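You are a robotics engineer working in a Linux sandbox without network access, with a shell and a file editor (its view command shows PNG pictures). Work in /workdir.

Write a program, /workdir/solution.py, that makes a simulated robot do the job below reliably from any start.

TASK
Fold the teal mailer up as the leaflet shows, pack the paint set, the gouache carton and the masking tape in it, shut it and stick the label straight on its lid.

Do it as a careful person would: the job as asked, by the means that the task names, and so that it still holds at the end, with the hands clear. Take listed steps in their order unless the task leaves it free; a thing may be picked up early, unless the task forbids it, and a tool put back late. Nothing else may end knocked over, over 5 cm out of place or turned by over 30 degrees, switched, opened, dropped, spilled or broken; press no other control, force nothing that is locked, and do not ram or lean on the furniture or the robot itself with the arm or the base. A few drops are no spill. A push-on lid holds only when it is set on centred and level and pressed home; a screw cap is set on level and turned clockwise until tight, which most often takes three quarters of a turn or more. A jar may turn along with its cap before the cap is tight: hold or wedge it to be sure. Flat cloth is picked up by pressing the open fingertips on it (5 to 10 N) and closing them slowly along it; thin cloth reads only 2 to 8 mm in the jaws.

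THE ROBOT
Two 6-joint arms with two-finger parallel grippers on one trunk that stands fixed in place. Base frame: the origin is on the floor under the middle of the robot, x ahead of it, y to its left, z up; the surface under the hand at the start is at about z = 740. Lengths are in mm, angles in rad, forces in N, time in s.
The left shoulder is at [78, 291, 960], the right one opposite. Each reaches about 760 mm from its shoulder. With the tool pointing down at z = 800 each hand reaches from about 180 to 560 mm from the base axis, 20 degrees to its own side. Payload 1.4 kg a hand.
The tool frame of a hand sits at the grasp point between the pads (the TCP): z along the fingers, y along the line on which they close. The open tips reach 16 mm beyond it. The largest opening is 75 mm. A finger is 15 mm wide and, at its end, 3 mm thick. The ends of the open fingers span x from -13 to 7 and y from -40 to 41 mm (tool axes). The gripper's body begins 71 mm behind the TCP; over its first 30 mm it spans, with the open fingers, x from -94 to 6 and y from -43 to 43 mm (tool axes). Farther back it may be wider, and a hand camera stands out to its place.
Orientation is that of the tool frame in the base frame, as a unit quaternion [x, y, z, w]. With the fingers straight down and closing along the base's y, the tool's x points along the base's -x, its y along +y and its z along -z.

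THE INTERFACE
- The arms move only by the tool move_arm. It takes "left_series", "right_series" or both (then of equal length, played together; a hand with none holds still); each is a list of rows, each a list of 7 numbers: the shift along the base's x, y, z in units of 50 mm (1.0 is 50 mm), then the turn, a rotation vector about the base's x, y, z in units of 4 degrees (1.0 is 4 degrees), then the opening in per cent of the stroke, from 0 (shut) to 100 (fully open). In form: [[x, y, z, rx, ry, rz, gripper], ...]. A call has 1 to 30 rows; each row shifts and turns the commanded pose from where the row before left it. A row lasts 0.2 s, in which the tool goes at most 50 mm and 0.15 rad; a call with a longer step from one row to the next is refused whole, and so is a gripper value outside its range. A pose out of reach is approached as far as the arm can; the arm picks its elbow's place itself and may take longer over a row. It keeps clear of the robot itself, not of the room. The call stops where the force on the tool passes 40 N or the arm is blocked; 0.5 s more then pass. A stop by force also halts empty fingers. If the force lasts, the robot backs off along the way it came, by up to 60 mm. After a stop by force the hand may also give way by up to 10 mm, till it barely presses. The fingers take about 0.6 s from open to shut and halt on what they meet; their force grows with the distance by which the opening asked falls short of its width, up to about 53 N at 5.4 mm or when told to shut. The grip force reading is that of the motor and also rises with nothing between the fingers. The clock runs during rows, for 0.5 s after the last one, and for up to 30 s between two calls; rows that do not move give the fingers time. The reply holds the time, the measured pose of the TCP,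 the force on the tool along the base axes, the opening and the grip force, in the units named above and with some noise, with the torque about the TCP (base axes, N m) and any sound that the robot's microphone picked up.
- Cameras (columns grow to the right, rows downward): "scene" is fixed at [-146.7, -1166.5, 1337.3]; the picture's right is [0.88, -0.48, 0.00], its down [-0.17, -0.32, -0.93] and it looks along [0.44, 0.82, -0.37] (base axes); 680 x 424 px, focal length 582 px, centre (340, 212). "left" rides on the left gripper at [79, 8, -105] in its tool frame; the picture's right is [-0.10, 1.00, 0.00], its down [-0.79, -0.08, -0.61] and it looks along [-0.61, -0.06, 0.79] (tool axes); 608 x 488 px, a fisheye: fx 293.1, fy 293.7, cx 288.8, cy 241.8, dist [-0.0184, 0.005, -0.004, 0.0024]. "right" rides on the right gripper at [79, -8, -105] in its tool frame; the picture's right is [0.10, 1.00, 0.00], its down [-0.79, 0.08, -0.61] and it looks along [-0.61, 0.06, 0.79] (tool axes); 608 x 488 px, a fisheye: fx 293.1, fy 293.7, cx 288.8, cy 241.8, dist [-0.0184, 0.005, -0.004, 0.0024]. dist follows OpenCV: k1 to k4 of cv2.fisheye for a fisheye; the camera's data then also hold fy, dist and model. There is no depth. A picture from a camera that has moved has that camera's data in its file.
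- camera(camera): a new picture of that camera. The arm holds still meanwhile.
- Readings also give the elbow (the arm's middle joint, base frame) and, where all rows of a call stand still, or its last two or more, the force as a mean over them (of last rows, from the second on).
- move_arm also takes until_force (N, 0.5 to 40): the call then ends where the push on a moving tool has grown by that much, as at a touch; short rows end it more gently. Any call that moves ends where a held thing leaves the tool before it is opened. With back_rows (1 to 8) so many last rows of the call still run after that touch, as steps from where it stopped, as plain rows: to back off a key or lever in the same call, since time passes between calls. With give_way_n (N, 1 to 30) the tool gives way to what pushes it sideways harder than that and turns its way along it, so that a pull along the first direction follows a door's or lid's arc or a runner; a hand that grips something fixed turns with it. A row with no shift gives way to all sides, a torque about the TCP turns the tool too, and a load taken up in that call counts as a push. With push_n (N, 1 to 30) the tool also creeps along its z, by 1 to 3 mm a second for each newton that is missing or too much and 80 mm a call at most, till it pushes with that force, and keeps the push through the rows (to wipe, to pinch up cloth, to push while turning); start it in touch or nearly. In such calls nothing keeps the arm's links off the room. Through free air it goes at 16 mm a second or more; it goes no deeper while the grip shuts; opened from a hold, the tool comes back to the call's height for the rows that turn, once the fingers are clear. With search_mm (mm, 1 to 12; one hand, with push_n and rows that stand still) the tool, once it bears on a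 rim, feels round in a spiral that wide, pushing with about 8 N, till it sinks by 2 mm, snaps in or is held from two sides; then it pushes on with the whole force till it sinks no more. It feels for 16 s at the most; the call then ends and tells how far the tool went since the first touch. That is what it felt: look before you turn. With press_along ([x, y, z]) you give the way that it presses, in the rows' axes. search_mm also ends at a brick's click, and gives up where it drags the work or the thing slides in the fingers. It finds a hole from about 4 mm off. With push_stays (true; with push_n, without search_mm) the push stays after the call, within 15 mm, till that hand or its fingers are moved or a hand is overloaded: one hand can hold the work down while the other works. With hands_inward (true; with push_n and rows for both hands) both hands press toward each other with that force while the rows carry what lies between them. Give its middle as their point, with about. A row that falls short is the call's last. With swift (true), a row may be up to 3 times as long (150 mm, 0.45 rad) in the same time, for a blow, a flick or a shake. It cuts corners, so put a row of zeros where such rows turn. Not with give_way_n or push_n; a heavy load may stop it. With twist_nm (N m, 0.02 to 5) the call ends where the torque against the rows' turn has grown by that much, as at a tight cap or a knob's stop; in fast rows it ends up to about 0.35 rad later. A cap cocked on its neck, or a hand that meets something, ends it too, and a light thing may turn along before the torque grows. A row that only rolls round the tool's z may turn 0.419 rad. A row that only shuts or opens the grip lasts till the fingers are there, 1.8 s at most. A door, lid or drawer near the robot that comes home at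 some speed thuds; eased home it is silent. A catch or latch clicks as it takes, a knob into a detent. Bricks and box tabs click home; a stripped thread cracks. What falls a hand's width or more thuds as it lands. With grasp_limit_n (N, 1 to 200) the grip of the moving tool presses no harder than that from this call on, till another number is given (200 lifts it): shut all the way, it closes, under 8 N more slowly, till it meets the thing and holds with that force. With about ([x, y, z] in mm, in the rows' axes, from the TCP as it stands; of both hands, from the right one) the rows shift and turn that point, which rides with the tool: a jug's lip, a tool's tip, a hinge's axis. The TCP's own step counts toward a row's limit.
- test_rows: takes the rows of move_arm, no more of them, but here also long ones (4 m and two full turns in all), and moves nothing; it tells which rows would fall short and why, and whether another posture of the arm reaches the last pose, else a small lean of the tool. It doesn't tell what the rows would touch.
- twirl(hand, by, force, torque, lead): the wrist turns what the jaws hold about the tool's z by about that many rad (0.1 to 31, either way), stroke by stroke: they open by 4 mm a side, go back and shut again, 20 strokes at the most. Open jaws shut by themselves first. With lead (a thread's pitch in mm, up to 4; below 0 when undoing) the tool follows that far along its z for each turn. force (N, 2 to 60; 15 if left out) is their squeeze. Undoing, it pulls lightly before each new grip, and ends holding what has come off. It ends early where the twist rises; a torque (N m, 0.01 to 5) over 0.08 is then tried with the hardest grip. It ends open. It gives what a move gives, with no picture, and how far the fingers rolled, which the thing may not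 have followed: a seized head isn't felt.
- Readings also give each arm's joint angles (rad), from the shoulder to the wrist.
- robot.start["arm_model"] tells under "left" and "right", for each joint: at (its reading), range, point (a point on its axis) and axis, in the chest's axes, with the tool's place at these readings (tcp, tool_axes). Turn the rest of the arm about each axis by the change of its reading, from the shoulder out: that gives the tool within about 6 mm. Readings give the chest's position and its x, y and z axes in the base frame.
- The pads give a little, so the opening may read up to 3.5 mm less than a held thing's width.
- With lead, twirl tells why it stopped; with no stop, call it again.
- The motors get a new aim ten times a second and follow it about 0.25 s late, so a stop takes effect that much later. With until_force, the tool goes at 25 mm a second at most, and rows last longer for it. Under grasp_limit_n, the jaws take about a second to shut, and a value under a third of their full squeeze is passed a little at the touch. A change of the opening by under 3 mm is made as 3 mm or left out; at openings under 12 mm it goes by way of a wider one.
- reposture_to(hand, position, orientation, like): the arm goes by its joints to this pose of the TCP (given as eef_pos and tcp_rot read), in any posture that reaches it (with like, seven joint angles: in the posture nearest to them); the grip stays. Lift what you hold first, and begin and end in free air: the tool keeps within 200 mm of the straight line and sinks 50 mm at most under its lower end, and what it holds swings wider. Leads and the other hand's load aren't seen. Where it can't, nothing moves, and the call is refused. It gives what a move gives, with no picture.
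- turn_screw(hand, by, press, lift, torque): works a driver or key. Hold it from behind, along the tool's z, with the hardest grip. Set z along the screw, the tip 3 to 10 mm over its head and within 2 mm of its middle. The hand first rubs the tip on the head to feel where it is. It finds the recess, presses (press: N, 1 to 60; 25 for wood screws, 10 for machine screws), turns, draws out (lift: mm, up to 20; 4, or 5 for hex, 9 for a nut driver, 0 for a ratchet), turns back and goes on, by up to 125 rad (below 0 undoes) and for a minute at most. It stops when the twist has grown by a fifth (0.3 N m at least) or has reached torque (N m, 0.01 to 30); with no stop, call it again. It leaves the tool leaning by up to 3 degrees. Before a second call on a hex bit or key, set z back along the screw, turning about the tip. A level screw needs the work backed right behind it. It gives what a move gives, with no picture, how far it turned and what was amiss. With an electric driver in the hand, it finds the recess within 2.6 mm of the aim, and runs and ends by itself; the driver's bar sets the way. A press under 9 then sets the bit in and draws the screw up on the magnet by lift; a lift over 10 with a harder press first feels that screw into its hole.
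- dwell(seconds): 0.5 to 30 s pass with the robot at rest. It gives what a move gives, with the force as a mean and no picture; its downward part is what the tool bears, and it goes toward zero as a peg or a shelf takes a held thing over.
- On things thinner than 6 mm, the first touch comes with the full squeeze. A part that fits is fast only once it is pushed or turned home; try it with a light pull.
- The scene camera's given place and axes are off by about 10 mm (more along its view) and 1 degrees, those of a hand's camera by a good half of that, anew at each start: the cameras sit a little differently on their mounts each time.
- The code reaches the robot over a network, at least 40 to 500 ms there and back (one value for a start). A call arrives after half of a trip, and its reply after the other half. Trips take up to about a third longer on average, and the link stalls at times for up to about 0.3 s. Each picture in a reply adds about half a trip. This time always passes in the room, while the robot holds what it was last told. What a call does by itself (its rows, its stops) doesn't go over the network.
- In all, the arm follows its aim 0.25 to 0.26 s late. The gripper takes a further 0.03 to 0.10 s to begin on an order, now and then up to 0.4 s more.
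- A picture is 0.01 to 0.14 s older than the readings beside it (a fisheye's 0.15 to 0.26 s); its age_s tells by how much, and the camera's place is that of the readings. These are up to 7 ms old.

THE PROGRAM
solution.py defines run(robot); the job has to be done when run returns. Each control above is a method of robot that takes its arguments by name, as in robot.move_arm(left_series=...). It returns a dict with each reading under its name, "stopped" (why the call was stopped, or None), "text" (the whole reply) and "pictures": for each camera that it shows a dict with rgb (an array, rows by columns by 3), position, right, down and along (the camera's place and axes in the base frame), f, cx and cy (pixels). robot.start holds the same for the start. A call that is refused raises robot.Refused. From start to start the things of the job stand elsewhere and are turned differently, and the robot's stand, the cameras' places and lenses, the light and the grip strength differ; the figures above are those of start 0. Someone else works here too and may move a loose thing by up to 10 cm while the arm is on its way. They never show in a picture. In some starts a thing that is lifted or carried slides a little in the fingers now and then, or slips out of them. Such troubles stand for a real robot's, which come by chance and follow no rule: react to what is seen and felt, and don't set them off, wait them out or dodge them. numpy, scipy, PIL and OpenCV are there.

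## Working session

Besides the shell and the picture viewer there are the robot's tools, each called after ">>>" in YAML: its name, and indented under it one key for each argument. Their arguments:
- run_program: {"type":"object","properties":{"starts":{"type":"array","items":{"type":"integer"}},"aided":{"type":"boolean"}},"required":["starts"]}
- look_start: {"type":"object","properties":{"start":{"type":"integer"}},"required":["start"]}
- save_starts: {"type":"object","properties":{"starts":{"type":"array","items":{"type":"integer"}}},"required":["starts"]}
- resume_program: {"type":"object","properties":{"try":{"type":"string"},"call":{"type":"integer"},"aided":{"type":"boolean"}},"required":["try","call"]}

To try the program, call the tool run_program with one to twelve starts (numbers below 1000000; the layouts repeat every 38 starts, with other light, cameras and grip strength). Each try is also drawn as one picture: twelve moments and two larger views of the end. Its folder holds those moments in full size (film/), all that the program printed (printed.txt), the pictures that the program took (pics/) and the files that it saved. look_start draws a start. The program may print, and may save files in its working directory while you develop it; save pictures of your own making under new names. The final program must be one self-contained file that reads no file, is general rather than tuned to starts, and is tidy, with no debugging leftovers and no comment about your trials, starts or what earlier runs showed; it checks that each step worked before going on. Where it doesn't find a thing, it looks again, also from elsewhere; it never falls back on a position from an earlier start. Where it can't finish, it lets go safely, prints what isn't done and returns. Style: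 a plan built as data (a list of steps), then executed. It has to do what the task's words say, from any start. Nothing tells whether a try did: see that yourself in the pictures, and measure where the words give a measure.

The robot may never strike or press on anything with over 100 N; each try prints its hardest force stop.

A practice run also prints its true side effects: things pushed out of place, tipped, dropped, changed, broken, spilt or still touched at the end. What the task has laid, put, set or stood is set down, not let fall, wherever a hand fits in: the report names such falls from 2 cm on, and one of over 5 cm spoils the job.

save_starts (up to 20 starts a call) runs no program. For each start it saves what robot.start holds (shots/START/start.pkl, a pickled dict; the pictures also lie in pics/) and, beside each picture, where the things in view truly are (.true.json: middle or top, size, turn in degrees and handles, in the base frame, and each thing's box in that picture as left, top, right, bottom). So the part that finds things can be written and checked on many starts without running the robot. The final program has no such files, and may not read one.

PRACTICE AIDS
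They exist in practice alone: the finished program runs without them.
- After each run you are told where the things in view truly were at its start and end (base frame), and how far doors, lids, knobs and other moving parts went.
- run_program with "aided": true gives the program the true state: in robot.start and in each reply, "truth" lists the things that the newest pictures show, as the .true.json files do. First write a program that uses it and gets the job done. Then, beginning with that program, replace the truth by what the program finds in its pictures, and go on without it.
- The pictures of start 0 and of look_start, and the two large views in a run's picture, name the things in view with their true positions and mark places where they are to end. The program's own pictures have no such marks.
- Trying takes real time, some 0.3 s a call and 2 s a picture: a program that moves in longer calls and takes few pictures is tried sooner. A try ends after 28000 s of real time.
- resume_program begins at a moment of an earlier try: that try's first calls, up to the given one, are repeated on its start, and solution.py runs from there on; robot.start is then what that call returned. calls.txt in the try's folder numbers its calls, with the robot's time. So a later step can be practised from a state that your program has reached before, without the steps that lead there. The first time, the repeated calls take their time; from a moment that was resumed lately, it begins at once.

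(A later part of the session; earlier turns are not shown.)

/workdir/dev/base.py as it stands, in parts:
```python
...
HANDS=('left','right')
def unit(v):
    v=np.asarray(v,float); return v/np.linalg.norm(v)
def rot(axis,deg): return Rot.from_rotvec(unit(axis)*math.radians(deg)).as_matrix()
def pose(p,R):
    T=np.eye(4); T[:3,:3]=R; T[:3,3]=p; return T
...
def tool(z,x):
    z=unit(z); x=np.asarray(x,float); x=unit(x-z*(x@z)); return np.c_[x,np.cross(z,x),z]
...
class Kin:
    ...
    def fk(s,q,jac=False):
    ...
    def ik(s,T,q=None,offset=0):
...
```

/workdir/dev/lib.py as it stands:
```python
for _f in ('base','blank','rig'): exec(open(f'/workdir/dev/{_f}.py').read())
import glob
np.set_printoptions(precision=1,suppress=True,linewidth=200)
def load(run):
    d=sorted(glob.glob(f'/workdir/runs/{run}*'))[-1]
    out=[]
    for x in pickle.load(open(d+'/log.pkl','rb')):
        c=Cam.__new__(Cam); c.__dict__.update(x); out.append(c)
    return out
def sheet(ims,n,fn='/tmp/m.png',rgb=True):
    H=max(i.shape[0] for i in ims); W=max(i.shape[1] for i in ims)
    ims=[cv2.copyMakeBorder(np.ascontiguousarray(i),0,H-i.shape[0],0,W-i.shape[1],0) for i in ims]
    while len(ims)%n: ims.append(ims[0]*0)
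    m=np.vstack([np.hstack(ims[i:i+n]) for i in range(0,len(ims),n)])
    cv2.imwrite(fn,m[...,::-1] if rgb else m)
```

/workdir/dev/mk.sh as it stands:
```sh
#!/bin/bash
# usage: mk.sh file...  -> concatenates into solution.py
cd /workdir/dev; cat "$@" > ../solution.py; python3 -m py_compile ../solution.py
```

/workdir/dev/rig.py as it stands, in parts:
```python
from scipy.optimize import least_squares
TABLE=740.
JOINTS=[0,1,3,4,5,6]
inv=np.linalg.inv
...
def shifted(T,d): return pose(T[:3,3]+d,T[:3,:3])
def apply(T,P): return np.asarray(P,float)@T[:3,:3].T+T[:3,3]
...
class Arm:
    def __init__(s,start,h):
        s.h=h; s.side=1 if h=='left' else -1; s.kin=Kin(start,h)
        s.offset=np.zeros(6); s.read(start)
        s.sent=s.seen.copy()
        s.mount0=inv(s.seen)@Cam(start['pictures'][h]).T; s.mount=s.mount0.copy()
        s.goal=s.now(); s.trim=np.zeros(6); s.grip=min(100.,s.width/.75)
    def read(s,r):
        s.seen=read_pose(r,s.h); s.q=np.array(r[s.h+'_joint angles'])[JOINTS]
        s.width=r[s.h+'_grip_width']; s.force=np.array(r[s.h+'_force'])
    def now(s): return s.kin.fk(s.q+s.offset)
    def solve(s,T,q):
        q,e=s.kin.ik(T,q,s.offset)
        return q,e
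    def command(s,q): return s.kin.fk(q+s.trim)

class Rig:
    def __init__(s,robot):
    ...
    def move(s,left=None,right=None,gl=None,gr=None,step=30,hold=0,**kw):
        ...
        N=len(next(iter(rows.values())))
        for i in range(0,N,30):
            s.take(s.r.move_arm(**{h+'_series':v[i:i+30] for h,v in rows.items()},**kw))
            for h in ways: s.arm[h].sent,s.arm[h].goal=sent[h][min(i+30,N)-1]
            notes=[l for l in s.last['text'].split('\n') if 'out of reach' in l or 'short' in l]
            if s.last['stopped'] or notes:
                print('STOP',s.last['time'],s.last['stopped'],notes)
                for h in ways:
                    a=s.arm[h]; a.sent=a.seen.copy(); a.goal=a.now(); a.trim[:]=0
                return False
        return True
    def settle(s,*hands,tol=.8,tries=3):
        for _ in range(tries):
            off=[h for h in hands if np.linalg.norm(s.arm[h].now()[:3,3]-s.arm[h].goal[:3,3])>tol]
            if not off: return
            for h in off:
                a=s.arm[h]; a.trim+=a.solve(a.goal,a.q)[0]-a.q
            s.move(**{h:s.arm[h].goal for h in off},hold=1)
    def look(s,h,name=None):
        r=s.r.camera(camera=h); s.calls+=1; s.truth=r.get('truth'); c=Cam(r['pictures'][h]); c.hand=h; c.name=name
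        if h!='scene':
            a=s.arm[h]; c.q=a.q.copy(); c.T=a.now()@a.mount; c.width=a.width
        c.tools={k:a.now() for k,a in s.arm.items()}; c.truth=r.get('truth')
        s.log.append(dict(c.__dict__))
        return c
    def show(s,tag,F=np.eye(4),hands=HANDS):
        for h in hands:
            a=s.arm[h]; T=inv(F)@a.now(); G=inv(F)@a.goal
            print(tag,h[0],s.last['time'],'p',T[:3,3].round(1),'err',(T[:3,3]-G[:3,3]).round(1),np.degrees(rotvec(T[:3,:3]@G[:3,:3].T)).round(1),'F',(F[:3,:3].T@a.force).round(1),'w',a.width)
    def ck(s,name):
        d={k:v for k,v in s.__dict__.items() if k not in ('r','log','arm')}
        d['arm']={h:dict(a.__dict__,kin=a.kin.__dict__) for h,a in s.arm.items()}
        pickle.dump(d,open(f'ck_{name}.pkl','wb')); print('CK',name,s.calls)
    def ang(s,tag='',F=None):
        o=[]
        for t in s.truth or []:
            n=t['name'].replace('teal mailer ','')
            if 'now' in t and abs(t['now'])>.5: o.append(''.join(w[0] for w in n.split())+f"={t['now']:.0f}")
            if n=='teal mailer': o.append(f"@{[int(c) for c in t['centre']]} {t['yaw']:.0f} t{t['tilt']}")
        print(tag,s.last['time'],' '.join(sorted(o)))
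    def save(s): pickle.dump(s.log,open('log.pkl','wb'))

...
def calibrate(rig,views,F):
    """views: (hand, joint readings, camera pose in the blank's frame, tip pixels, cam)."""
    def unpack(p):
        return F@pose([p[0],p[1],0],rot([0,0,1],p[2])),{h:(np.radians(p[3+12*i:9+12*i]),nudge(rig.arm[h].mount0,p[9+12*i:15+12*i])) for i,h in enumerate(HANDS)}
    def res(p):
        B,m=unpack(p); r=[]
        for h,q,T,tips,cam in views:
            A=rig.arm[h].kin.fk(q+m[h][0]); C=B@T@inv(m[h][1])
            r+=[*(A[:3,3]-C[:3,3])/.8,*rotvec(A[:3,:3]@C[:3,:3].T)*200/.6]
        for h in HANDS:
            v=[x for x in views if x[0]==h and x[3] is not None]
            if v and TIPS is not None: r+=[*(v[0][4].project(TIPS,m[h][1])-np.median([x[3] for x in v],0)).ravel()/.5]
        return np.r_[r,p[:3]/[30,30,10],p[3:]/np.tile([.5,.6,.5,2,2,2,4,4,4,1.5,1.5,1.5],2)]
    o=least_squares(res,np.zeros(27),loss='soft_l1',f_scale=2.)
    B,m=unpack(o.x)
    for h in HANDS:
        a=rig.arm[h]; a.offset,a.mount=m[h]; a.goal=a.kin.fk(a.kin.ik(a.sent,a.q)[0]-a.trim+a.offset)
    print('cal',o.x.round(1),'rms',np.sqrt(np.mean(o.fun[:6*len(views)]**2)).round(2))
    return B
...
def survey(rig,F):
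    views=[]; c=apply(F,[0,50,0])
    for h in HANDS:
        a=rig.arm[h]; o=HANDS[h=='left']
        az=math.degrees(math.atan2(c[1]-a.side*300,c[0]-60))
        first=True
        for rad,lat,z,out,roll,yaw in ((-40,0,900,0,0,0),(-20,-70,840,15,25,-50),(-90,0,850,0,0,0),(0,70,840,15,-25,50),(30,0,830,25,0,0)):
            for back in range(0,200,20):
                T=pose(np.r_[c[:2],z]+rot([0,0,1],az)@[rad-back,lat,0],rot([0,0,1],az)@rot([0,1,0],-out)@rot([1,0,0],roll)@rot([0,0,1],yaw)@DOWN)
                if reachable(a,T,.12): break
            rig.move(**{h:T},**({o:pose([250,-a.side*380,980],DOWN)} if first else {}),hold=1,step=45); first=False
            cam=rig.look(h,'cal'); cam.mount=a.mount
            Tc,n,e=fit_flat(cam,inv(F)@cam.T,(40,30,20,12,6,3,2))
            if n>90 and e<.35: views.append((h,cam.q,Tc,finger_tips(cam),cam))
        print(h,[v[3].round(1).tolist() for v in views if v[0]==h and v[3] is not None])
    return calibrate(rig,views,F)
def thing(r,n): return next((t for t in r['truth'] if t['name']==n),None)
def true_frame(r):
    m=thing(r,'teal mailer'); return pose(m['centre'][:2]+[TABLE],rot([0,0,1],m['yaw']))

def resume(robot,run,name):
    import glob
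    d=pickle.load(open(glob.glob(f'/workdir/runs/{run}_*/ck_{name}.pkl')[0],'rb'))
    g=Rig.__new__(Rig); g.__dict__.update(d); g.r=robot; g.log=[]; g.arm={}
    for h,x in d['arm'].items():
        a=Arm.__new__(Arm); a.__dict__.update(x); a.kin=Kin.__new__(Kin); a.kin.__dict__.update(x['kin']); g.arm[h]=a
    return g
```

View /tmp/m.png

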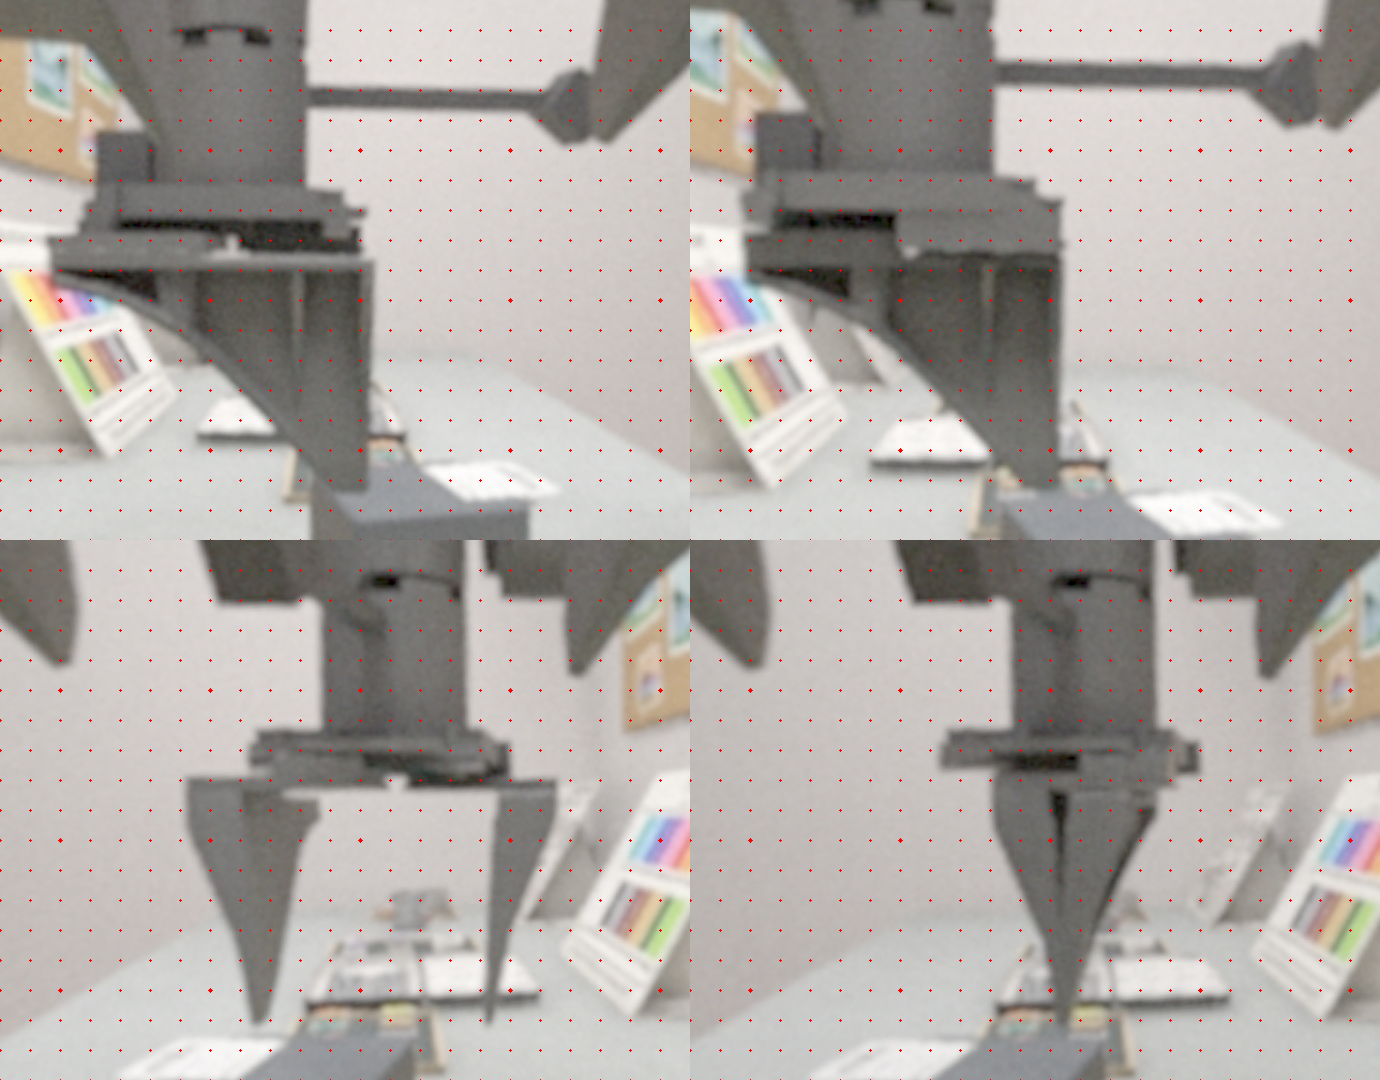

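```bash
cd /workdir/dev; cat >> rig.py <<'E'
X,Y,Z=np.eye(3)
def lean(toward,deg,camera):
    """Fingers down, tipped by deg so that they point toward a level direction; camera side as given."""
    R=tool(-Z,camera)
    return rot(np.cross(toward,Z),deg)@R if deg else R
def tip_at(p,R,point=(-2,0,15)): return pose(np.asarray(p,float)-R@point,R)
E
cat > e4.py <<'E'
def run(robot):
    g=resume(robot,'007','cal'); F=g.F
    def P(p,R,pt=(-2,0,15)): return F@tip_at(p,R,pt)
    Rl=lean(X,20,unit([-1,-1,0])); Rr=lean(-X,45,-Y)
    g.move(left=P([-40,0,80],Rl),right=P([220,0,80],Rr),gl=0,gr=0)
    g.move(left=P([-40,0,10],Rl),right=P([220,0,10],Rr)); g.settle(*HANDS)
    g.move(left=P([-40,0,-15],Rl),right=P([220,0,-6],Rr),step=10,hold=2); g.look('scene'); g.show('down',F)
    def tip(): return apply(inv(F)@g.arm['right'].now(),[-2,0,15]).round(1)
    for x,z in ((214,-6),(208,-6),(202,-6),(198,0),(198,6),(196,14),(192,25),(185,40),(170,60)):
        g.move(right=P([x,0,z],Rr),step=5,hold=1); g.ang(f'{x},{z} {tip()} {g.arm["right"].force}')
    g.look('right'); g.look('scene'); g.ck('a'); g.save()
E
./mk.sh base.py blank.py rig.py e4.py
```

```text
(no output)
```

>>> resume_program:
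  try: "007_start13"
  call: 20
  aided: true

```text
start 13: the program ran to its end; ended at 56 s after 18 calls; force stops 0; side effects: pc mailer is still touched; picture: runs/008_start13/film.png
truly, at the start (base frame, mm): teal mailer middle [388.0, -89.0, 741.0], turned -87.0 degrees; paint set middle [575.0, 148.0, 750.0], turned 70.0 degrees; teal mailer inside top [392.0, -88.0, 743.0], turned -87.0 degrees; gouache carton middle [302.0, 331.0, 751.0], turned -3.0 degrees; masking tape middle [435.0, 272.0, 749.0], turned -115.0 degrees; label middle [300.0, -432.0, 815.0], turned -77.0 degrees; teal mailer right outer wall middle [394.0, -209.0, 741.0], turned to -0.0 degrees (shut 90.0, open 0.0); teal mailer right front ear middle [311.0, -208.0, 741.0], turned to -0.0 degrees (shut 90.0, open 0.0); teal mailer right wall top middle [396.0, -240.0, 741.0], turned to 0.0 degrees (shut 90.0, open 0.0); teal mailer front wall middle [304.0, -93.0, 741.0], turned to 0.0 degrees (shut 90.0, open 0.0); teal mailer right inner wall middle [398.0, -271.0, 741.0], turned to 0.0 degrees (shut 90.0, open 0.0); teal mailer right back ear middle [476.0, -199.0, 741.0], turned to 0.0 degrees (shut 90.0, open 0.0); teal mailer back wall middle [472.0, -84.0, 741.0], turned to -0.0 degrees (shut 90.0, open 0.0); teal mailer left front ear middle [299.0, 22.0, 741.0], turned to -0.0 degrees (shut 90.0, open 0.0); teal mailer left outer wall middle [381.0, 32.0, 741.0], turned to -0.0 degrees (shut 90.0, open 0.0); teal mailer right lid wing middle [561.0, -181.0, 741.0], turned to 0.0 degrees (shut 90.0, open 0.0)
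truly, at the end (base frame, mm): teal mailer middle [388.0, -88.0, 741.0], turned -87.0 degrees; paint set middle [575.0, 148.0, 750.0], turned 70.0 degrees; teal mailer inside top [392.0, -88.0, 743.0], turned -87.0 degrees; gouache carton middle [302.0, 331.0, 751.0], turned -3.0 degrees; masking tape middle [435.0, 272.0, 749.0], turned -115.0 degrees; label middle [299.0, -433.0, 815.0], turned -75.0 degrees; teal mailer right inner wall middle [397.0, -270.0, 742.0], turned to 0.0 degrees (shut 90.0, open 0.0); teal mailer right wall top middle [396.0, -240.0, 742.0], turned to -0.0 degrees (shut 90.0, open 0.0); teal mailer left outer wall middle [381.0, 32.0, 742.0], turned to 0.0 degrees (shut 90.0, open 0.0); teal mailer right outer wall middle [394.0, -209.0, 742.0], turned to 0.0 degrees (shut 90.0, open 0.0); teal mailer front wall middle [304.0, -93.0, 742.0], turned to 0.0 degrees (shut 90.0, open 0.0); teal mailer back wall middle [472.0, -84.0, 741.0], turned to -0.0 degrees (shut 90.0, open 0.0); teal mailer left wall top middle [380.0, 63.0, 742.0], turned to -0.0 degrees (shut 90.0, open 0.0); teal mailer left front ear middle [299.0, 22.0, 742.0], turned to 0.0 degrees (shut 90.0, open 0.0); teal mailer left back ear middle [464.0, 30.0, 742.0], turned to 0.0 degrees (shut 90.0, open 0.0); teal mailer right front ear middle [311.0, -207.0, 742.0], turned to 0.0 degrees (shut 90.0, open 0.0)
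truly, parts that move: teal mailer right outer wall turns from 90 (shut) to 0 (open) degrees: -0 at the start, -0 to -0 on the way, 0 at the end; teal mailer right front ear turns from 90 (shut) to 0 (open) degrees: -0 at the start, -0 to -0 on the way, 0 at the end; teal mailer right wall top turns from 90 (shut) to 0 (open) degrees: 0 at the start, 0 to 0 on the way, -0 at the end; teal mailer front wall turns from 90 (shut) to 0 (open) degrees: 0 at the start, 0 to 0 on the way, 0 at the end; teal mailer right inner wall turns from 90 (shut) to 0 (open) degrees: 0 at the start, 0 to 0 on the way, 0 at the end; teal mailer right back ear turns from 90 (shut) to 0 (open) degrees: 0 at the start, 0 to 0 on the way, 0 at the end; teal mailer back wall turns from 90 (shut) to 0 (open) degrees: -0 at the start, -0 to -0 on the way, -0 at the end; teal mailer left front ear turns from 90 (shut) to 0 (open) degrees: -0 at the start, -0 to -0 on the way, 0 at the end
down l 41.5 p [-46.2  -1.   18.1] err [ 0.3  0.4 19.4] [ 0.  -0.1 -0.1] F [-3.4 -2.9  8.6] w 0.0
down r 41.5 p [230.6   2.9  14.7] err [ 0.   4.9 10.1] [ 1.1  0.2 -0.4] F [-1.5  3.   4.2] w 0.0
214,-6 [217.9   6.4   3.8] [ 6.2 -0.9  5.1] 43.2 @[388, -89, 741] -87 t0
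208,-6 [217.2   6.1   2.2] [ 6.4 -4.5  4.4] 44.5 @[388, -89, 741] -87 t0
202,-6 [212.6   5.    1.2] [ 7.2 -5.4  6.2] 45.8 @[388, -89, 741] -87 t0
198,0 [210.8   5.6   1.1] [ 5.3 -4.4  3.7] 47.1 @[388, -89, 741] -87 t0
198,6 [208.9   4.1   1.4] [ 6.6 -3.9  1.1] 48.5 @[388, -89, 741] -87 t0
196,14 [206.8   3.6   3. ] [ 4.6 -2.4  0.7] 49.8 @[388, -89, 741] -87 t0
192,25 [196.9  -1.7  10.3] [ 3.3 -0.2 -2.7] 51.3 @[388, -88, 741] -87 t0
185,40 [186.   -6.8  28. ] [ 2.   0.  -0.9] 53.0 @[388, -88, 741] -87 t0
170,60 [170.8 -13.6  51.1] [ 1.3 -0.4 -1. ] 55.2 @[388, -88, 741] -87 t0
CK a 38
```

```bash
cd /workdir; cat > dev/v.py <<'E'
import sys
exec(open('/workdir/dev/lib.py').read())
L=[c for c in load(sys.argv[1]) if c.name!='cal']
if len(sys.argv)>2 and sys.argv[2]!='all': L=[L[int(i)] for i in sys.argv[2].split(',')]
ims=[]
for c in L:
    im=c.rgb.copy(); cv2.putText(im,f'{c.hand} {c.name}',(5,20),0,.6,(255,255,0),2); ims.append(im)
sheet(ims,min(3,len(ims)))
E
python3 dev/v.py 008; tail -3 runs/008_start13/calls.txt
```

```text
36 55.2 s move_arm
37 55.4 s camera
38 55.7 s camera
```

View /tmp/m.png

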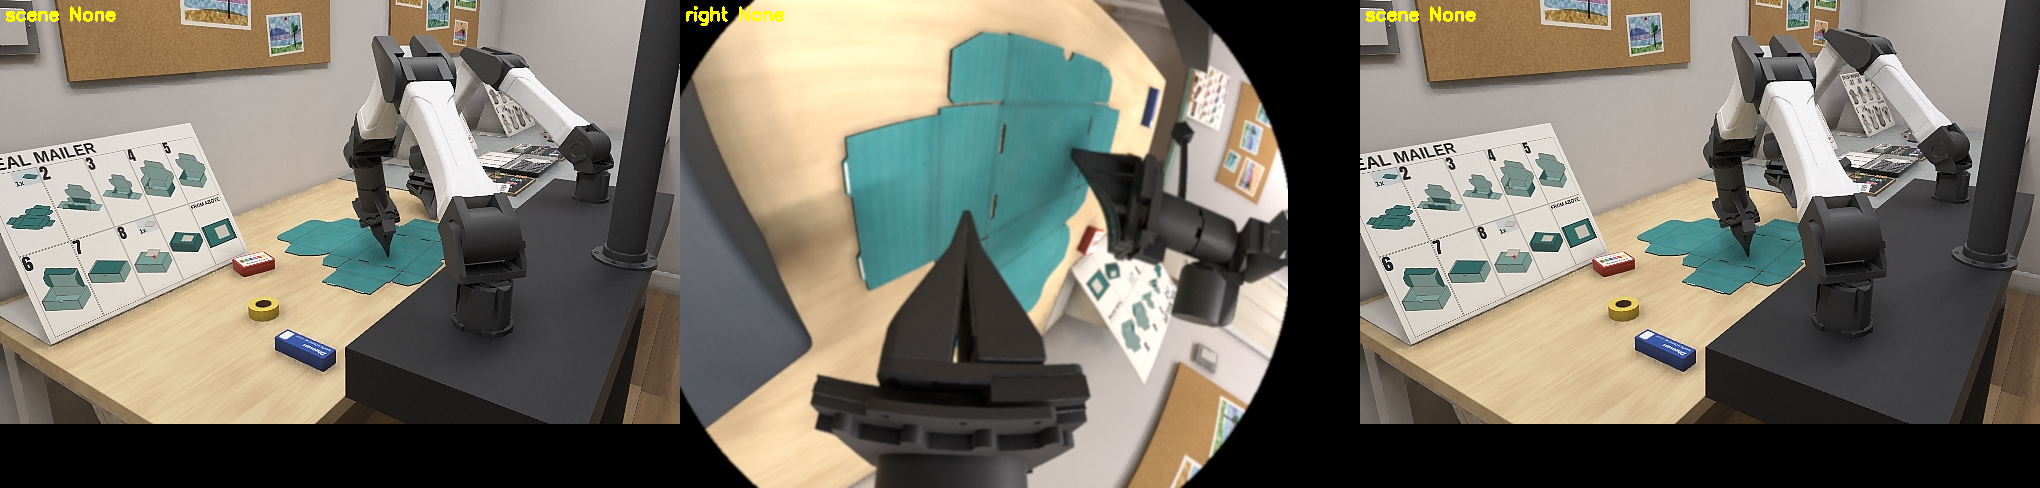

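```bash
cd /workdir/dev; cat > e4.py <<'E'
def run(robot):
    g=resume(robot,'007','cal'); F=g.F
    def P(p,R,pt=(-2,0,15)): return F@tip_at(p,R,pt)
    Rr=lean(-X,20,unit([1,-1,0]))
    g.move(right=P([40,0,80],Rr),left=P([-220,0,80],lean(X,0,-Y)),gl=0,gr=0)
    g.move(right=P([40,0,-20],Rr),step=15); g.look('scene')
    def tip(): return apply(inv(F)@g.arm['left'].now(),[-2,0,15]).round(1)
    for tilt in (0,25,50):
        Rl=lean(X,tilt,-Y)
        g.move(left=P([-216,0,60],Rl)); g.move(left=P([-216,0,8],Rl)); g.settle('left')
        for x,z in ((-216,-3),(-202,-3),(-190,-2),(-190,4),(-190,10),(-190,16),(-190,24),(-185,36)):
            g.move(left=P([x,0,z],Rl),step=5,hold=1); g.ang(f'{tilt}: {x},{z} {tip()} {(F[:3,:3].T@g.arm["left"].force).round(1)}')
        g.look('left',tilt)
        g.move(left=P([-230,0,30],Rl))
    g.ck('a'); g.save()
E
./mk.sh base.py blank.py rig.py e4.py
```

```text
(no output)
```

>>> resume_program:
  try: "007_start13"
  call: 20
  aided: true

```text
start 13: the program ran to its end; ended at 89 s after 45 calls; force stops 0; side effects: pc mailer is still touched; picture: runs/009_start13/film.png
truly, at the start (base frame, mm): teal mailer middle [388.0, -89.0, 741.0], turned -87.0 degrees; paint set middle [575.0, 148.0, 750.0], turned 70.0 degrees; teal mailer inside top [392.0, -88.0, 743.0], turned -87.0 degrees; gouache carton middle [302.0, 331.0, 751.0], turned -3.0 degrees; masking tape middle [435.0, 272.0, 749.0], turned -115.0 degrees; label middle [300.0, -432.0, 815.0], turned -77.0 degrees; teal mailer right outer wall middle [394.0, -209.0, 741.0], turned to -0.0 degrees (shut 90.0, open 0.0); teal mailer right front ear middle [311.0, -208.0, 741.0], turned to -0.0 degrees (shut 90.0, open 0.0);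 teal mailer right wall top middle [396.0, -240.0, 741.0], turned to 0.0 degrees (shut 90.0, open 0.0); teal mailer front wall middle [304.0, -93.0, 741.0], turned to 0.0 degrees (shut 90.0, open 0.0); teal mailer right inner wall middle [398.0, -271.0, 741.0], turned to 0.0 degrees (shut 90.0, open 0.0); teal mailer right back ear middle [476.0, -199.0, 741.0], turned to 0.0 degrees (shut 90.0, open 0.0); teal mailer back wall middle [472.0, -84.0, 741.0], turned to -0.0 degrees (shut 90.0, open 0.0); teal mailer left front ear middle [299.0, 22.0, 741.0], turned to -0.0 degrees (shut 90.0, open 0.0); teal mailer left outer wall middle [381.0, 32.0, 741.0], turned to -0.0 degrees (shut 90.0, open 0.0); teal mailer right lid wing middle [561.0, -181.0, 741.0], turned to 0.0 degrees (shut 90.0, open 0.0)
truly, at the end (base frame, mm): teal mailer middle [389.0, -93.0, 741.0], turned -87.0 degrees; paint set middle [575.0, 148.0, 750.0], turned 70.0 degrees; teal mailer inside top [393.0, -93.0, 743.0], turned -87.0 degrees; gouache carton middle [302.0, 331.0, 751.0], turned -3.0 degrees; masking tape middle [435.0, 272.0, 749.0], turned -115.0 degrees; label middle [300.0, -432.0, 815.0], turned -77.0 degrees; teal mailer left inner wall middle [379.0, 89.0, 742.0], turned to 0.2 degrees (shut 90.0, open 0.0); teal mailer right outer wall middle [396.0, -214.0, 742.0], turned to 0.0 degrees (shut 90.0, open 0.0); teal mailer back wall middle [473.0, -88.0, 742.0], turned to 0.0 degrees (shut 90.0, open 0.0); teal mailer front wall middle [306.0, -98.0, 742.0], turned to 0.0 degrees (shut 90.0, open 0.0); teal mailer left wall top middle [380.0, 59.0, 742.0], turned to -0.0 degrees (shut 90.0, open 0.0); teal mailer right back ear middle [478.0, -203.0, 742.0], turned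 to 0.0 degrees (shut 90.0, open 0.0); teal mailer right wall top middle [398.0, -245.0, 742.0], turned to -0.0 degrees (shut 90.0, open 0.0); teal mailer right front ear middle [313.0, -212.0, 742.0], turned to 0.0 degrees (shut 90.0, open 0.0); teal mailer left outer wall middle [382.0, 28.0, 742.0], turned to 0.0 degrees (shut 90.0, open 0.0); teal mailer right inner wall middle [400.0, -275.0, 742.0], turned to -0.0 degrees (shut 90.0, open 0.0)
truly, parts that move: teal mailer right outer wall turns from 90 (shut) to 0 (open) degrees: -0 at the start, -0 to -0 on the way, 0 at the end; teal mailer right front ear turns from 90 (shut) to 0 (open) degrees: -0 at the start, -0 to -0 on the way, 0 at the end; teal mailer right wall top turns from 90 (shut) to 0 (open) degrees: 0 at the start, 0 to 0 on the way, -0 at the end; teal mailer front wall turns from 90 (shut) to 0 (open) degrees: 0 at the start, 0 to 0 on the way, 0 at the end; teal mailer right inner wall turns from 90 (shut) to 0 (open) degrees: 0 at the start, 0 to 0 on the way, -0 at the end; teal mailer right back ear turns from 90 (shut) to 0 (open) degrees: 0 at the start, 0 to 0 on the way, 0 at the end; teal mailer back wall turns from 90 (shut) to 0 (open) degrees: -0 at the start, -0 to -0 on the way, 0 at the end; teal mailer left front ear turns from 90 (shut) to 0 (open) degrees: -0 at the start, -0 to -0 on the way, 0 at the end
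0: -216,-3 [-216.6    0.9   -1.1] [-0.   1.5  5.6] 42.4 @[388, -89, 741] -87 t0
0: -202,-3 [-210.2    0.6   -0.5] [-2.1 -0.3  1.4] 43.9 @[388, -89, 741] -87 t0
0: -190,-2 [-2.095e+02  2.000e-01 -7.000e-01] [-4.4 -0.4  3.3] 45.4 @[388, -89, 741] -87 t0
0: -190,4 [-209.2    0.8    1.1] [-3.2 -0.  -1.1] 46.7 @[388, -89, 741] -87 t0
0: -190,10 [-209.2    0.7    3.5] [-2.9  0.7 -0.2] 48.0 @[388, -89, 741] -87 t0 low=1
0: -190,16 [-208.8    0.6   10. ] [-3.  -0.  -0.4] 49.4 @[388, -89, 741] -87 t0 liw=2 low=3 lwt=2
0: -190,24 [-2.073e+02  1.000e-01  1.820e+01] [-3.9  0.3 -2.4] 50.7 @[388, -89, 741] -87 t0 liw=4 low=5 lwt=4
0: -185,36 [-196.    -4.6   31. ] [-0.8  0.2 -0.7] 52.2 @[388, -89, 741] -87 t0
25: -216,-3 [-216.2    0.5   -0.5] [-1.5 -0.9  3.1] 59.0 @[388, -89, 741] -87 t0
25: -202,-3 [-209.7   -1.2   -0.5] [-1.8 -1.6  3.1] 60.5 @[388, -89, 741] -87 t0
25: -190,-2 [-2.086e+02 -4.000e-01 -1.000e-01] [-6.  -1.7  6. ] 62.0 @[388, -89, 741] -87 t0
25: -190,4 [-209.3   -1.2   -0.4] [-5.4 -2.8  2.1] 63.3 @[388, -89, 741] -87 t0
25: -190,10 [-209.    -0.8    0.3] [-2.5  0.7  0.4] 64.7 @[388, -89, 741] -87 t0
25: -190,16 [-209.    -0.7    5.2] [-3.4 -0.5 -0.2] 66.0 @[388, -89, 741] -87 t0 low=2 lwt=1
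25: -190,24 [-208.2   -0.3   13.1] [-3.1  0.7  0.1] 67.3 @[388, -89, 741] -87 t0 liw=2 low=4 lwt=2
25: -185,36 [-190.3    1.6   30.1] [-0.  -0.4  0.1] 68.8 @[388, -89, 741] -87 t0 liw=1 lwt=1
50: -216,-3 [-216.5   -1.7    0. ] [-1.8 -0.8  3.4] 77.8 @[388, -89, 741] -87 t0 liw=1 lwt=1
50: -202,-3 [-2.096e+02 -4.000e-01  1.000e-01] [-6.  -0.6  3.9] 79.3 @[388, -89, 741] -87 t0 liw=1 lwt=1
50: -190,-2 [-205.     4.9   -0.6] [-8.1 -0.3  5.2] 80.8 @[389, -92, 741] -87 t0 liw=1 lwt=1
50: -190,4 [-2.043e+02  4.200e+00  2.000e-01] [-8.5  0.9  3.4] 82.2 @[389, -93, 741] -87 t0 liw=1 lwt=1
50: -190,10 [-204.2    2.9    1. ] [-5.3  1.  -0.1] 83.5 @[389, -93, 741] -87 t0 liw=1 lwt=1
50: -190,16 [-194.5   -4.5    8. ] [-0.9 -0.  -1.6] 84.8 @[389, -93, 741] -87 t0
50: -190,24 [-192.4   -1.2   17.7] [-0.3  1.1 -0.3] 86.1 @[389, -93, 741] -87 t0
50: -185,36 [-186.9   -0.3   30.1] [-0.1  0.1 -0.1] 87.7 @[389, -93, 741] -87 t0
CK a 65
```

```bash
cd /workdir/dev; sed -i 's/^HANDS=/np.set_printoptions(precision=1,suppress=True,linewidth=200)\nHANDS=/' base.py; cat > e4.py <<'E'
def run(robot):
    g=resume(robot,'007','cal'); F=g.F
    def P(p,R,pt=(-2,0,15)): return F@tip_at(p,R,pt)
    Rr=lean(-X,25,unit([1,-1,0]))
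    g.move(right=P([75,0,80],Rr),left=P([-50,-120,80],lean(Y,0,-X)),gl=0,gr=0)
    g.move(right=P([75,0,-22],Rr),step=15); g.look('scene')
    def tip(pt): return apply(inv(F)@g.arm['left'].now(),pt).round(1)
    for kind,top in (('flat',30),('flat',50),('slant',45)):
        if kind=='flat': Rf=lambda a:lean(Y,-a*.8,-X); pt=(-2,0,15)
        else: Rf=lambda a:lean(Y,30-a*.8,-Y); pt=(-8,0,15)
        Rl=Rf(0)
        g.move(left=P([-50,-120,60],Rl,pt)); g.move(left=P([-50,-120,8],Rl,pt)); g.settle('left')
        g.move(left=P([-50,-120,-3],Rl,pt),step=5)
        g.move(left=P([-50,-98,-3],Rl,pt),step=5,hold=1); g.ang(f'{kind} push {tip(pt)} {(F[:3,:3].T@g.arm["left"].force).round(1)}')
        for a in range(10,top+1,10):
            c,s_=math.cos(math.radians(a)),math.sin(math.radians(a))
            p=np.array([-50,-56.5,0])+41*np.array([0,-c,s_])+5*np.array([0,s_,c])
            g.move(left=P(p,Rf(a),pt),step=5,hold=1); g.ang(f'{kind} {a} {tip(pt)} {(F[:3,:3].T@g.arm["left"].force).round(1)}')
        g.look('left',kind)
        g.move(left=P(p+[0,-35,25],Rf(a),pt),step=10,hold=5); g.ang('released')
    g.ck('a'); g.save()
E
./mk.sh base.py blank.py rig.py e4.py
```

```text
(no output)
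```

>>> resume_program:
  try: "007_start13"
  call: 20
  aided: true

```text
start 13: the program crashed; ended at 68 s after 24 calls; force stops 0; side effects: pc mailer is still touched; picture: runs/010_start13/film.png
truly, at the start (base frame, mm): teal mailer middle [388.0, -89.0, 741.0], turned -87.0 degrees; paint set middle [575.0, 148.0, 750.0], turned 70.0 degrees; teal mailer inside top [392.0, -88.0, 743.0], turned -87.0 degrees; gouache carton middle [302.0, 331.0, 751.0], turned -3.0 degrees; masking tape middle [435.0, 272.0, 749.0], turned -115.0 degrees; label middle [300.0, -432.0, 815.0], turned -77.0 degrees; teal mailer right outer wall middle [394.0, -209.0, 741.0], turned to -0.0 degrees (shut 90.0, open 0.0); teal mailer right front ear middle [311.0, -208.0, 741.0], turned to -0.0 degrees (shut 90.0, open 0.0); teal mailer right wall top middle [396.0, -240.0, 741.0], turned to 0.0 degrees (shut 90.0, open 0.0); teal mailer front wall middle [304.0, -93.0, 741.0], turned to 0.0 degrees (shut 90.0, open 0.0); teal mailer right inner wall middle [398.0, -271.0, 741.0], turned to 0.0 degrees (shut 90.0, open 0.0); teal mailer right back ear middle [476.0, -199.0, 741.0], turned to 0.0 degrees (shut 90.0, open 0.0); teal mailer back wall middle [472.0, -84.0, 741.0], turned to -0.0 degrees (shut 90.0, open 0.0); teal mailer left front ear middle [299.0, 22.0, 741.0], turned to -0.0 degrees (shut 90.0, open 0.0); teal mailer left outer wall middle [381.0, 32.0, 741.0], turned to -0.0 degrees (shut 90.0, open 0.0); teal mailer right lid wing middle [561.0, -181.0, 741.0], turned to 0.0 degrees (shut 90.0, open 0.0)
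truly, at the end (base frame, mm): teal mailer middle [394.0, -87.0, 741.0], turned -90.0 degrees; paint set middle [575.0, 148.0, 750.0], turned 70.0 degrees; teal mailer inside top [398.0, -87.0, 743.0], turned -90.0 degrees; gouache carton middle [302.0, 331.0, 751.0], turned -3.0 degrees; masking tape middle [435.0, 272.0, 749.0], turned -115.0 degrees; label middle [300.0, -432.0, 815.0], turned -77.0 degrees; teal mailer right outer wall middle [394.0, -208.0, 742.0], turned to 0.0 degrees (shut 90.0, open 0.0); teal mailer front wall middle [310.0, -87.0, 742.0], turned to 1.3 degrees (shut 90.0, open 0.0); teal mailer right wall top middle [393.0, -239.0, 742.0], turned to -0.0 degrees (shut 90.0, open 0.0); teal mailer left front ear middle [311.0, 28.0, 742.0], turned to 0.0 degrees (shut 90.0, open 0.0); teal mailer right back ear middle [476.0, -201.0, 742.0], turned to 0.0 degrees (shut 90.0, open 0.0); teal mailer right front ear middle [311.0, -201.0, 742.0], turned to 0.0 degrees (shut 90.0, open 0.0); teal mailer right inner wall middle [393.0, -269.0, 742.0], turned to -0.0 degrees (shut 90.0, open 0.0); teal mailer back wall middle [478.0, -87.0, 741.0], turned to -0.0 degrees (shut 90.0, open 0.0); teal mailer left outer wall middle [394.0, 34.0, 741.0], turned to -0.0 degrees (shut 90.0, open 0.0); teal mailer left wall top middle [394.0, 65.0, 741.0], turned to 0.0 degrees (shut 90.0, open 0.0)
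truly, parts that move: teal mailer right outer wall turns from 90 (shut) to 0 (open) degrees: -0 at the start, -0 to -0 on the way, 0 at the end; teal mailer right front ear turns from 90 (shut) to 0 (open) degrees: -0 at the start, -0 to -0 on the way, 0 at the end; teal mailer right wall top turns from 90 (shut) to 0 (open) degrees: 0 at the start, 0 to 0 on the way, -0 at the end; teal mailer front wall turns from 90 (shut) to 0 (open) degrees: 0 at the start, 0 to 1.3 on the way, 1.3 at the end; teal mailer right inner wall turns from 90 (shut) to 0 (open) degrees: 0 at the start, 0 to 0 on the way, -0 at the end; teal mailer right back ear turns from 90 (shut) to 0 (open) degrees: 0 at the start, 0 to 0 on the way, 0 at the end; teal mailer back wall turns from 90 (shut) to 0 (open) degrees: -0 at the start, -0 to -0 on the way, -0 at the end; teal mailer left front ear turns from 90 (shut) to 0 (open) degrees: -0 at the start, -0 to -0 on the way, 0 at the end
flat push [ -50.6 -112.8    2. ] [-1.  -2.6  3.1] 46.1 @[388, -89, 741] -87 t0
flat 10 [-49.6 -95.   11.9] [-0.6 -0.4  0.2] 47.8 @[392, -87, 741] -89 t0 fw=1
flat 20 [-49.9 -92.4  18. ] [-1.8 -2.1  0.5] 49.5 @[392, -87, 741] -89 t0 fw=1
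flat 30 [-49.9 -91.1  19.1] [-1.1 -1.1 -0.2] 51.3 @[392, -87, 741] -89 t0 fw=1
released 54.3 @[392, -87, 741] -89 t0 fw=1
flat push [ -51.5 -113.3    2.2] [-0.4 -2.8  1.7] 62.7 @[392, -87, 741] -89 t0 fw=1
flat 10 [-50.7 -95.5  15. ] [-1.2  0.1  0. ] 64.4 @[394, -87, 741] -90 t0 fw=1
flat 20 [-51.4 -94.2  23.7] [-2.  -2.  -0.4] 66.1 @[394, -87, 741] -90 t0 fw=1
flat 30 [-53.  -89.3  31. ] [-1.7 -1.1 -0.2] 67.8 @[394, -87, 741] -90 t0 fw=1
Traceback (most recent call last):
  File "solution.py", line 317, in run
    g.move(left=P(p,Rf(a),pt),step=5,hold=1); g.ang(f'{kind} {a} {tip(pt)} {(F[:3,:3].T@g.arm["left"].force).round(1)}')
    ~~~~~~^^^^^^^^^^^^^^^^^^^^^^^^^^^^^^^^^^
  File "solution.py", line 183, in move
    if e>3: raise Trouble(f'{h} hand cannot reach {T[:3,3].round()} {e:.0f} {q.round(2)}')
            ^^^^^^^^^^^^^^^^^^^^^^^^^^^^^^^^^^^^^^^^^^^^^^^^^^^^^^^^^^^^^^^^^^^^^^^^^^^^^^
<run_path>.Trouble: left hand cannot reach [306. -38. 783.] 30 [ 0.8  1.4  0.5  1.5  1.1 -0.8]
```

```bash
cd /workdir/dev; python3 - <<'E'
s=open('rig.py').read()
s=s.replace("    def command(s,q): return s.kin.fk(q+s.trim)","""    def command(s,q):
        s.lead=np.clip(s.lead+(q-s.aim)/.002,-1,1); s.aim=q
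        return s.kin.fk(q+s.trim+FRICTION*s.lead)""")
s=s.replace("s.goal=s.now(); s.trim=np.zeros(6);","s.goal=s.now(); s.trim=np.zeros(6); s.lead=np.zeros(6); s.aim=s.q.copy();")
s=s.replace("TABLE=740.","TABLE=740.\nFRICTION=np.radians([.14,.33,.27,.25,.24,.16])")
s=s.replace("a.goal=a.now(); a.trim[:]=0","a.goal=a.now(); a.aim=a.q.copy(); a.trim=-FRICTION*a.lead")
s=s.replace("a=s.arm[h]; a.trim+=a.solve(a.goal,a.q)[0]-a.q","a=s.arm[h]; e=a.aim-a.q; e[np.abs(e)<.0008]=0; a.trim+=e; a.lead=np.where(e,np.sign(e),a.lead)")
s=s.replace("a.goal=a.kin.fk(a.kin.ik(a.sent,a.q)[0]-a.trim+a.offset)","a.goal=a.kin.fk(a.aim+a.offset); a.trim=np.mean([v[4].lag for v in views if v[0]==h],0)")
s=s.replace("c.width=a.width","c.width=a.width; c.lag=a.aim+a.trim-a.q")
s=s.replace("        print(h,[v[3].round(1).tolist() for v in views if v[0]==h and v[3] is not None])\n","        print(h,np.degrees([v[4].lag for v in views if v[0]==h]).std(0).round(2).tolist())\n")
open('rig.py','w').write(s)
E
cat > e4.py <<'E'
def run(robot):
    g=Rig(robot); F=g.F=survey(g,true_frame(robot.start)); g.ck('cal')
    def P(p,R,pt=(-2,0,15)): return F@tip_at(p,R,pt)
    h='right'; a=g.arm[h]
    g.move(right=P([0,0,120],lean(X,0,-Y)))
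    n=-X; d=145
    R0=lean(n,0,-Y); sg=-np.sign(R0[:,1]@n)
    def at(ang,z,w): return P(n*d+Z*z,lean(n,ang,-Y),(-2,sg*w/2,15))
    g.move(right=at(-3,40,70),gr=70); g.move(right=at(-3,10,70),step=15,hold=1); g.show('a',F,[h]); g.settle(h); g.show('b',F,[h]); g.look('right')
    g.move(right=at(-3,-15,70),step=10,hold=1); g.show('down',F,[h])
    g.move(gr=0,hold=8,grasp_limit_n=3); g.show('shut',F,[h]); g.ang(); g.look('right')
    for ang in (5,10,20,30,40,50):
        g.move(right=at(ang,-17,a.width),step=8,hold=2); g.show(ang,F,[h]); g.ang(g.last['right_grip_force'])
        if ang in (20,50): g.look('right')
    g.look('scene')
    g.move(gr=75,hold=3); g.move(right=shifted(a.goal,[0,0,60]),hold=5); g.ang('free'); g.look('right')
    g.ck('a'); g.save()
E
./mk.sh base.py blank.py rig.py e4.py
```

```text
(no output)
```

>>> run_program:
  starts: [13]
  aided: true

```text
start 13: the program crashed; ended at 33 s after 21 calls; force stops 0; side effects: none; picture: runs/011_start13/film.png
truly, at the start (base frame, mm): teal mailer middle [388.0, -89.0, 741.0], turned -87.0 degrees; paint set middle [575.0, 148.0, 750.0], turned 70.0 degrees; teal mailer inside top [392.0, -88.0, 743.0], turned -87.0 degrees; gouache carton middle [302.0, 331.0, 751.0], turned -3.0 degrees; masking tape middle [435.0, 272.0, 749.0], turned -115.0 degrees; label middle [300.0, -432.0, 815.0], turned -77.0 degrees; teal mailer right outer wall middle [394.0, -209.0, 741.0], turned to -0.0 degrees (shut 90.0, open 0.0); teal mailer right front ear middle [311.0, -208.0, 741.0], turned to -0.0 degrees (shut 90.0, open 0.0); teal mailer right wall top middle [396.0, -240.0, 741.0], turned to 0.0 degrees (shut 90.0, open 0.0); teal mailer front wall middle [304.0, -93.0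, 741.0], turned to 0.0 degrees (shut 90.0, open 0.0); teal mailer right inner wall middle [398.0, -271.0, 741.0], turned to 0.0 degrees (shut 90.0, open 0.0); teal mailer right back ear middle [476.0, -199.0, 741.0], turned to 0.0 degrees (shut 90.0, open 0.0); teal mailer back wall middle [472.0, -84.0, 741.0], turned to -0.0 degrees (shut 90.0, open 0.0); teal mailer left front ear middle [299.0, 22.0, 741.0], turned to -0.0 degrees (shut 90.0, open 0.0); teal mailer left outer wall middle [381.0, 32.0, 741.0], turned to -0.0 degrees (shut 90.0, open 0.0); teal mailer right lid wing middle [561.0, -181.0, 741.0], turned to 0.0 degrees (shut 90.0, open 0.0)
truly, at the end (base frame, mm): teal mailer middle [388.0, -89.0, 741.0], turned -87.0 degrees; paint set middle [575.0, 148.0, 750.0], turned 70.0 degrees; teal mailer inside top [392.0, -88.0, 743.0], turned -87.0 degrees; gouache carton middle [302.0, 331.0, 751.0], turned -3.0 degrees; masking tape middle [435.0, 272.0, 749.0], turned -115.0 degrees; label middle [300.0, -432.0, 815.0], turned -77.0 degrees; teal mailer front wall middle [304.0, -93.0, 741.0], turned to 0.0 degrees (shut 90.0, open 0.0); teal mailer back wall middle [472.0, -84.0, 741.0], turned to -0.0 degrees (shut 90.0, open 0.0); teal mailer left outer wall middle [381.0, 32.0, 741.0], turned to -0.0 degrees (shut 90.0, open 0.0); teal mailer right outer wall middle [394.0, -209.0, 741.0], turned to -0.0 degrees (shut 90.0, open 0.0); teal mailer left front ear middle [299.0, 22.0, 741.0], turned to -0.0 degrees (shut 90.0, open 0.0); teal mailer right front ear middle [311.0, -208.0, 741.0], turned to -0.0 degrees (shut 90.0, open 0.0); teal mailer left back ear middle [464.0, 30.0, 741.0], turned to 0.0 degrees (shut 90.0, open 0.0); teal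 mailer right back ear middle [476.0, -199.0, 741.0], turned to 0.0 degrees (shut 90.0, open 0.0); teal mailer left wall top middle [380.0, 63.0, 741.0], turned to 0.0 degrees (shut 90.0, open 0.0); teal mailer right wall top middle [396.0, -240.0, 741.0], turned to 0.0 degrees (shut 90.0, open 0.0)
truly, parts that move: teal mailer right outer wall turns from 90 (shut) to 0 (open) degrees: -0 at the start, -0 to -0 on the way, -0 at the end; teal mailer right front ear turns from 90 (shut) to 0 (open) degrees: -0 at the start, -0 to -0 on the way, -0 at the end; teal mailer right wall top turns from 90 (shut) to 0 (open) degrees: 0 at the start, 0 to 0 on the way, 0 at the end; teal mailer front wall turns from 90 (shut) to 0 (open) degrees: 0 at the start, 0 to 0 on the way, 0 at the end; teal mailer right inner wall turns from 90 (shut) to 0 (open) degrees: 0 at the start, 0 to 0 on the way, 0 at the end; teal mailer right back ear turns from 90 (shut) to 0 (open) degrees: 0 at the start, 0 to 0 on the way, 0 at the end; teal mailer back wall turns from 90 (shut) to 0 (open) degrees: -0 at the start, -0 to -0 on the way, -0 at the end; teal mailer left front ear turns from 90 (shut) to 0 (open) degrees: -0 at the start, -0 to -0 on the way, -0 at the end
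left [0.17, 0.34, 0.74, 0.51, 0.06, 0.12]
right [0.11, 0.13, 0.24, 0.18, 0.14, 0.13]
cal [-3.5 -2.4  0.6 -0.6  0.4  0.2  1.4  0.5  0.2  3.   6.2 -5.2  1.4  0.2 -0.   0.2 -0.1  0.6 -0.3 -0.2  1.8  4.1 -0.5  2.   0.3 -0.9 -2.5] rms 1.1
CK cal 20
Traceback (most recent call last):
  File "solution.py", line 311, in run
    g.move(right=at(-3,40,70),gr=70); g.move(right=at(-3,10,70),step=15,hold=1); g.show('a',F,[h]); g.settle(h); g.show('b',F,[h]); g.look('right')
    ~~~~~~^^^^^^^^^^^^^^^^^^^^^^^^^^
  File "solution.py", line 186, in move
    if e>3: raise Trouble(f'{h} hand cannot reach {T[:3,3].round()} {e:.0f} {q.round(2)}')
            ^^^^^^^^^^^^^^^^^^^^^^^^^^^^^^^^^^^^^^^^^^^^^^^^^^^^^^^^^^^^^^^^^^^^^^^^^^^^^^
<run_path>.Trouble: right hand cannot reach [372.  95. 793.] 8 [0.8 1.3 0.5 1.3 1.6 0.8]
```

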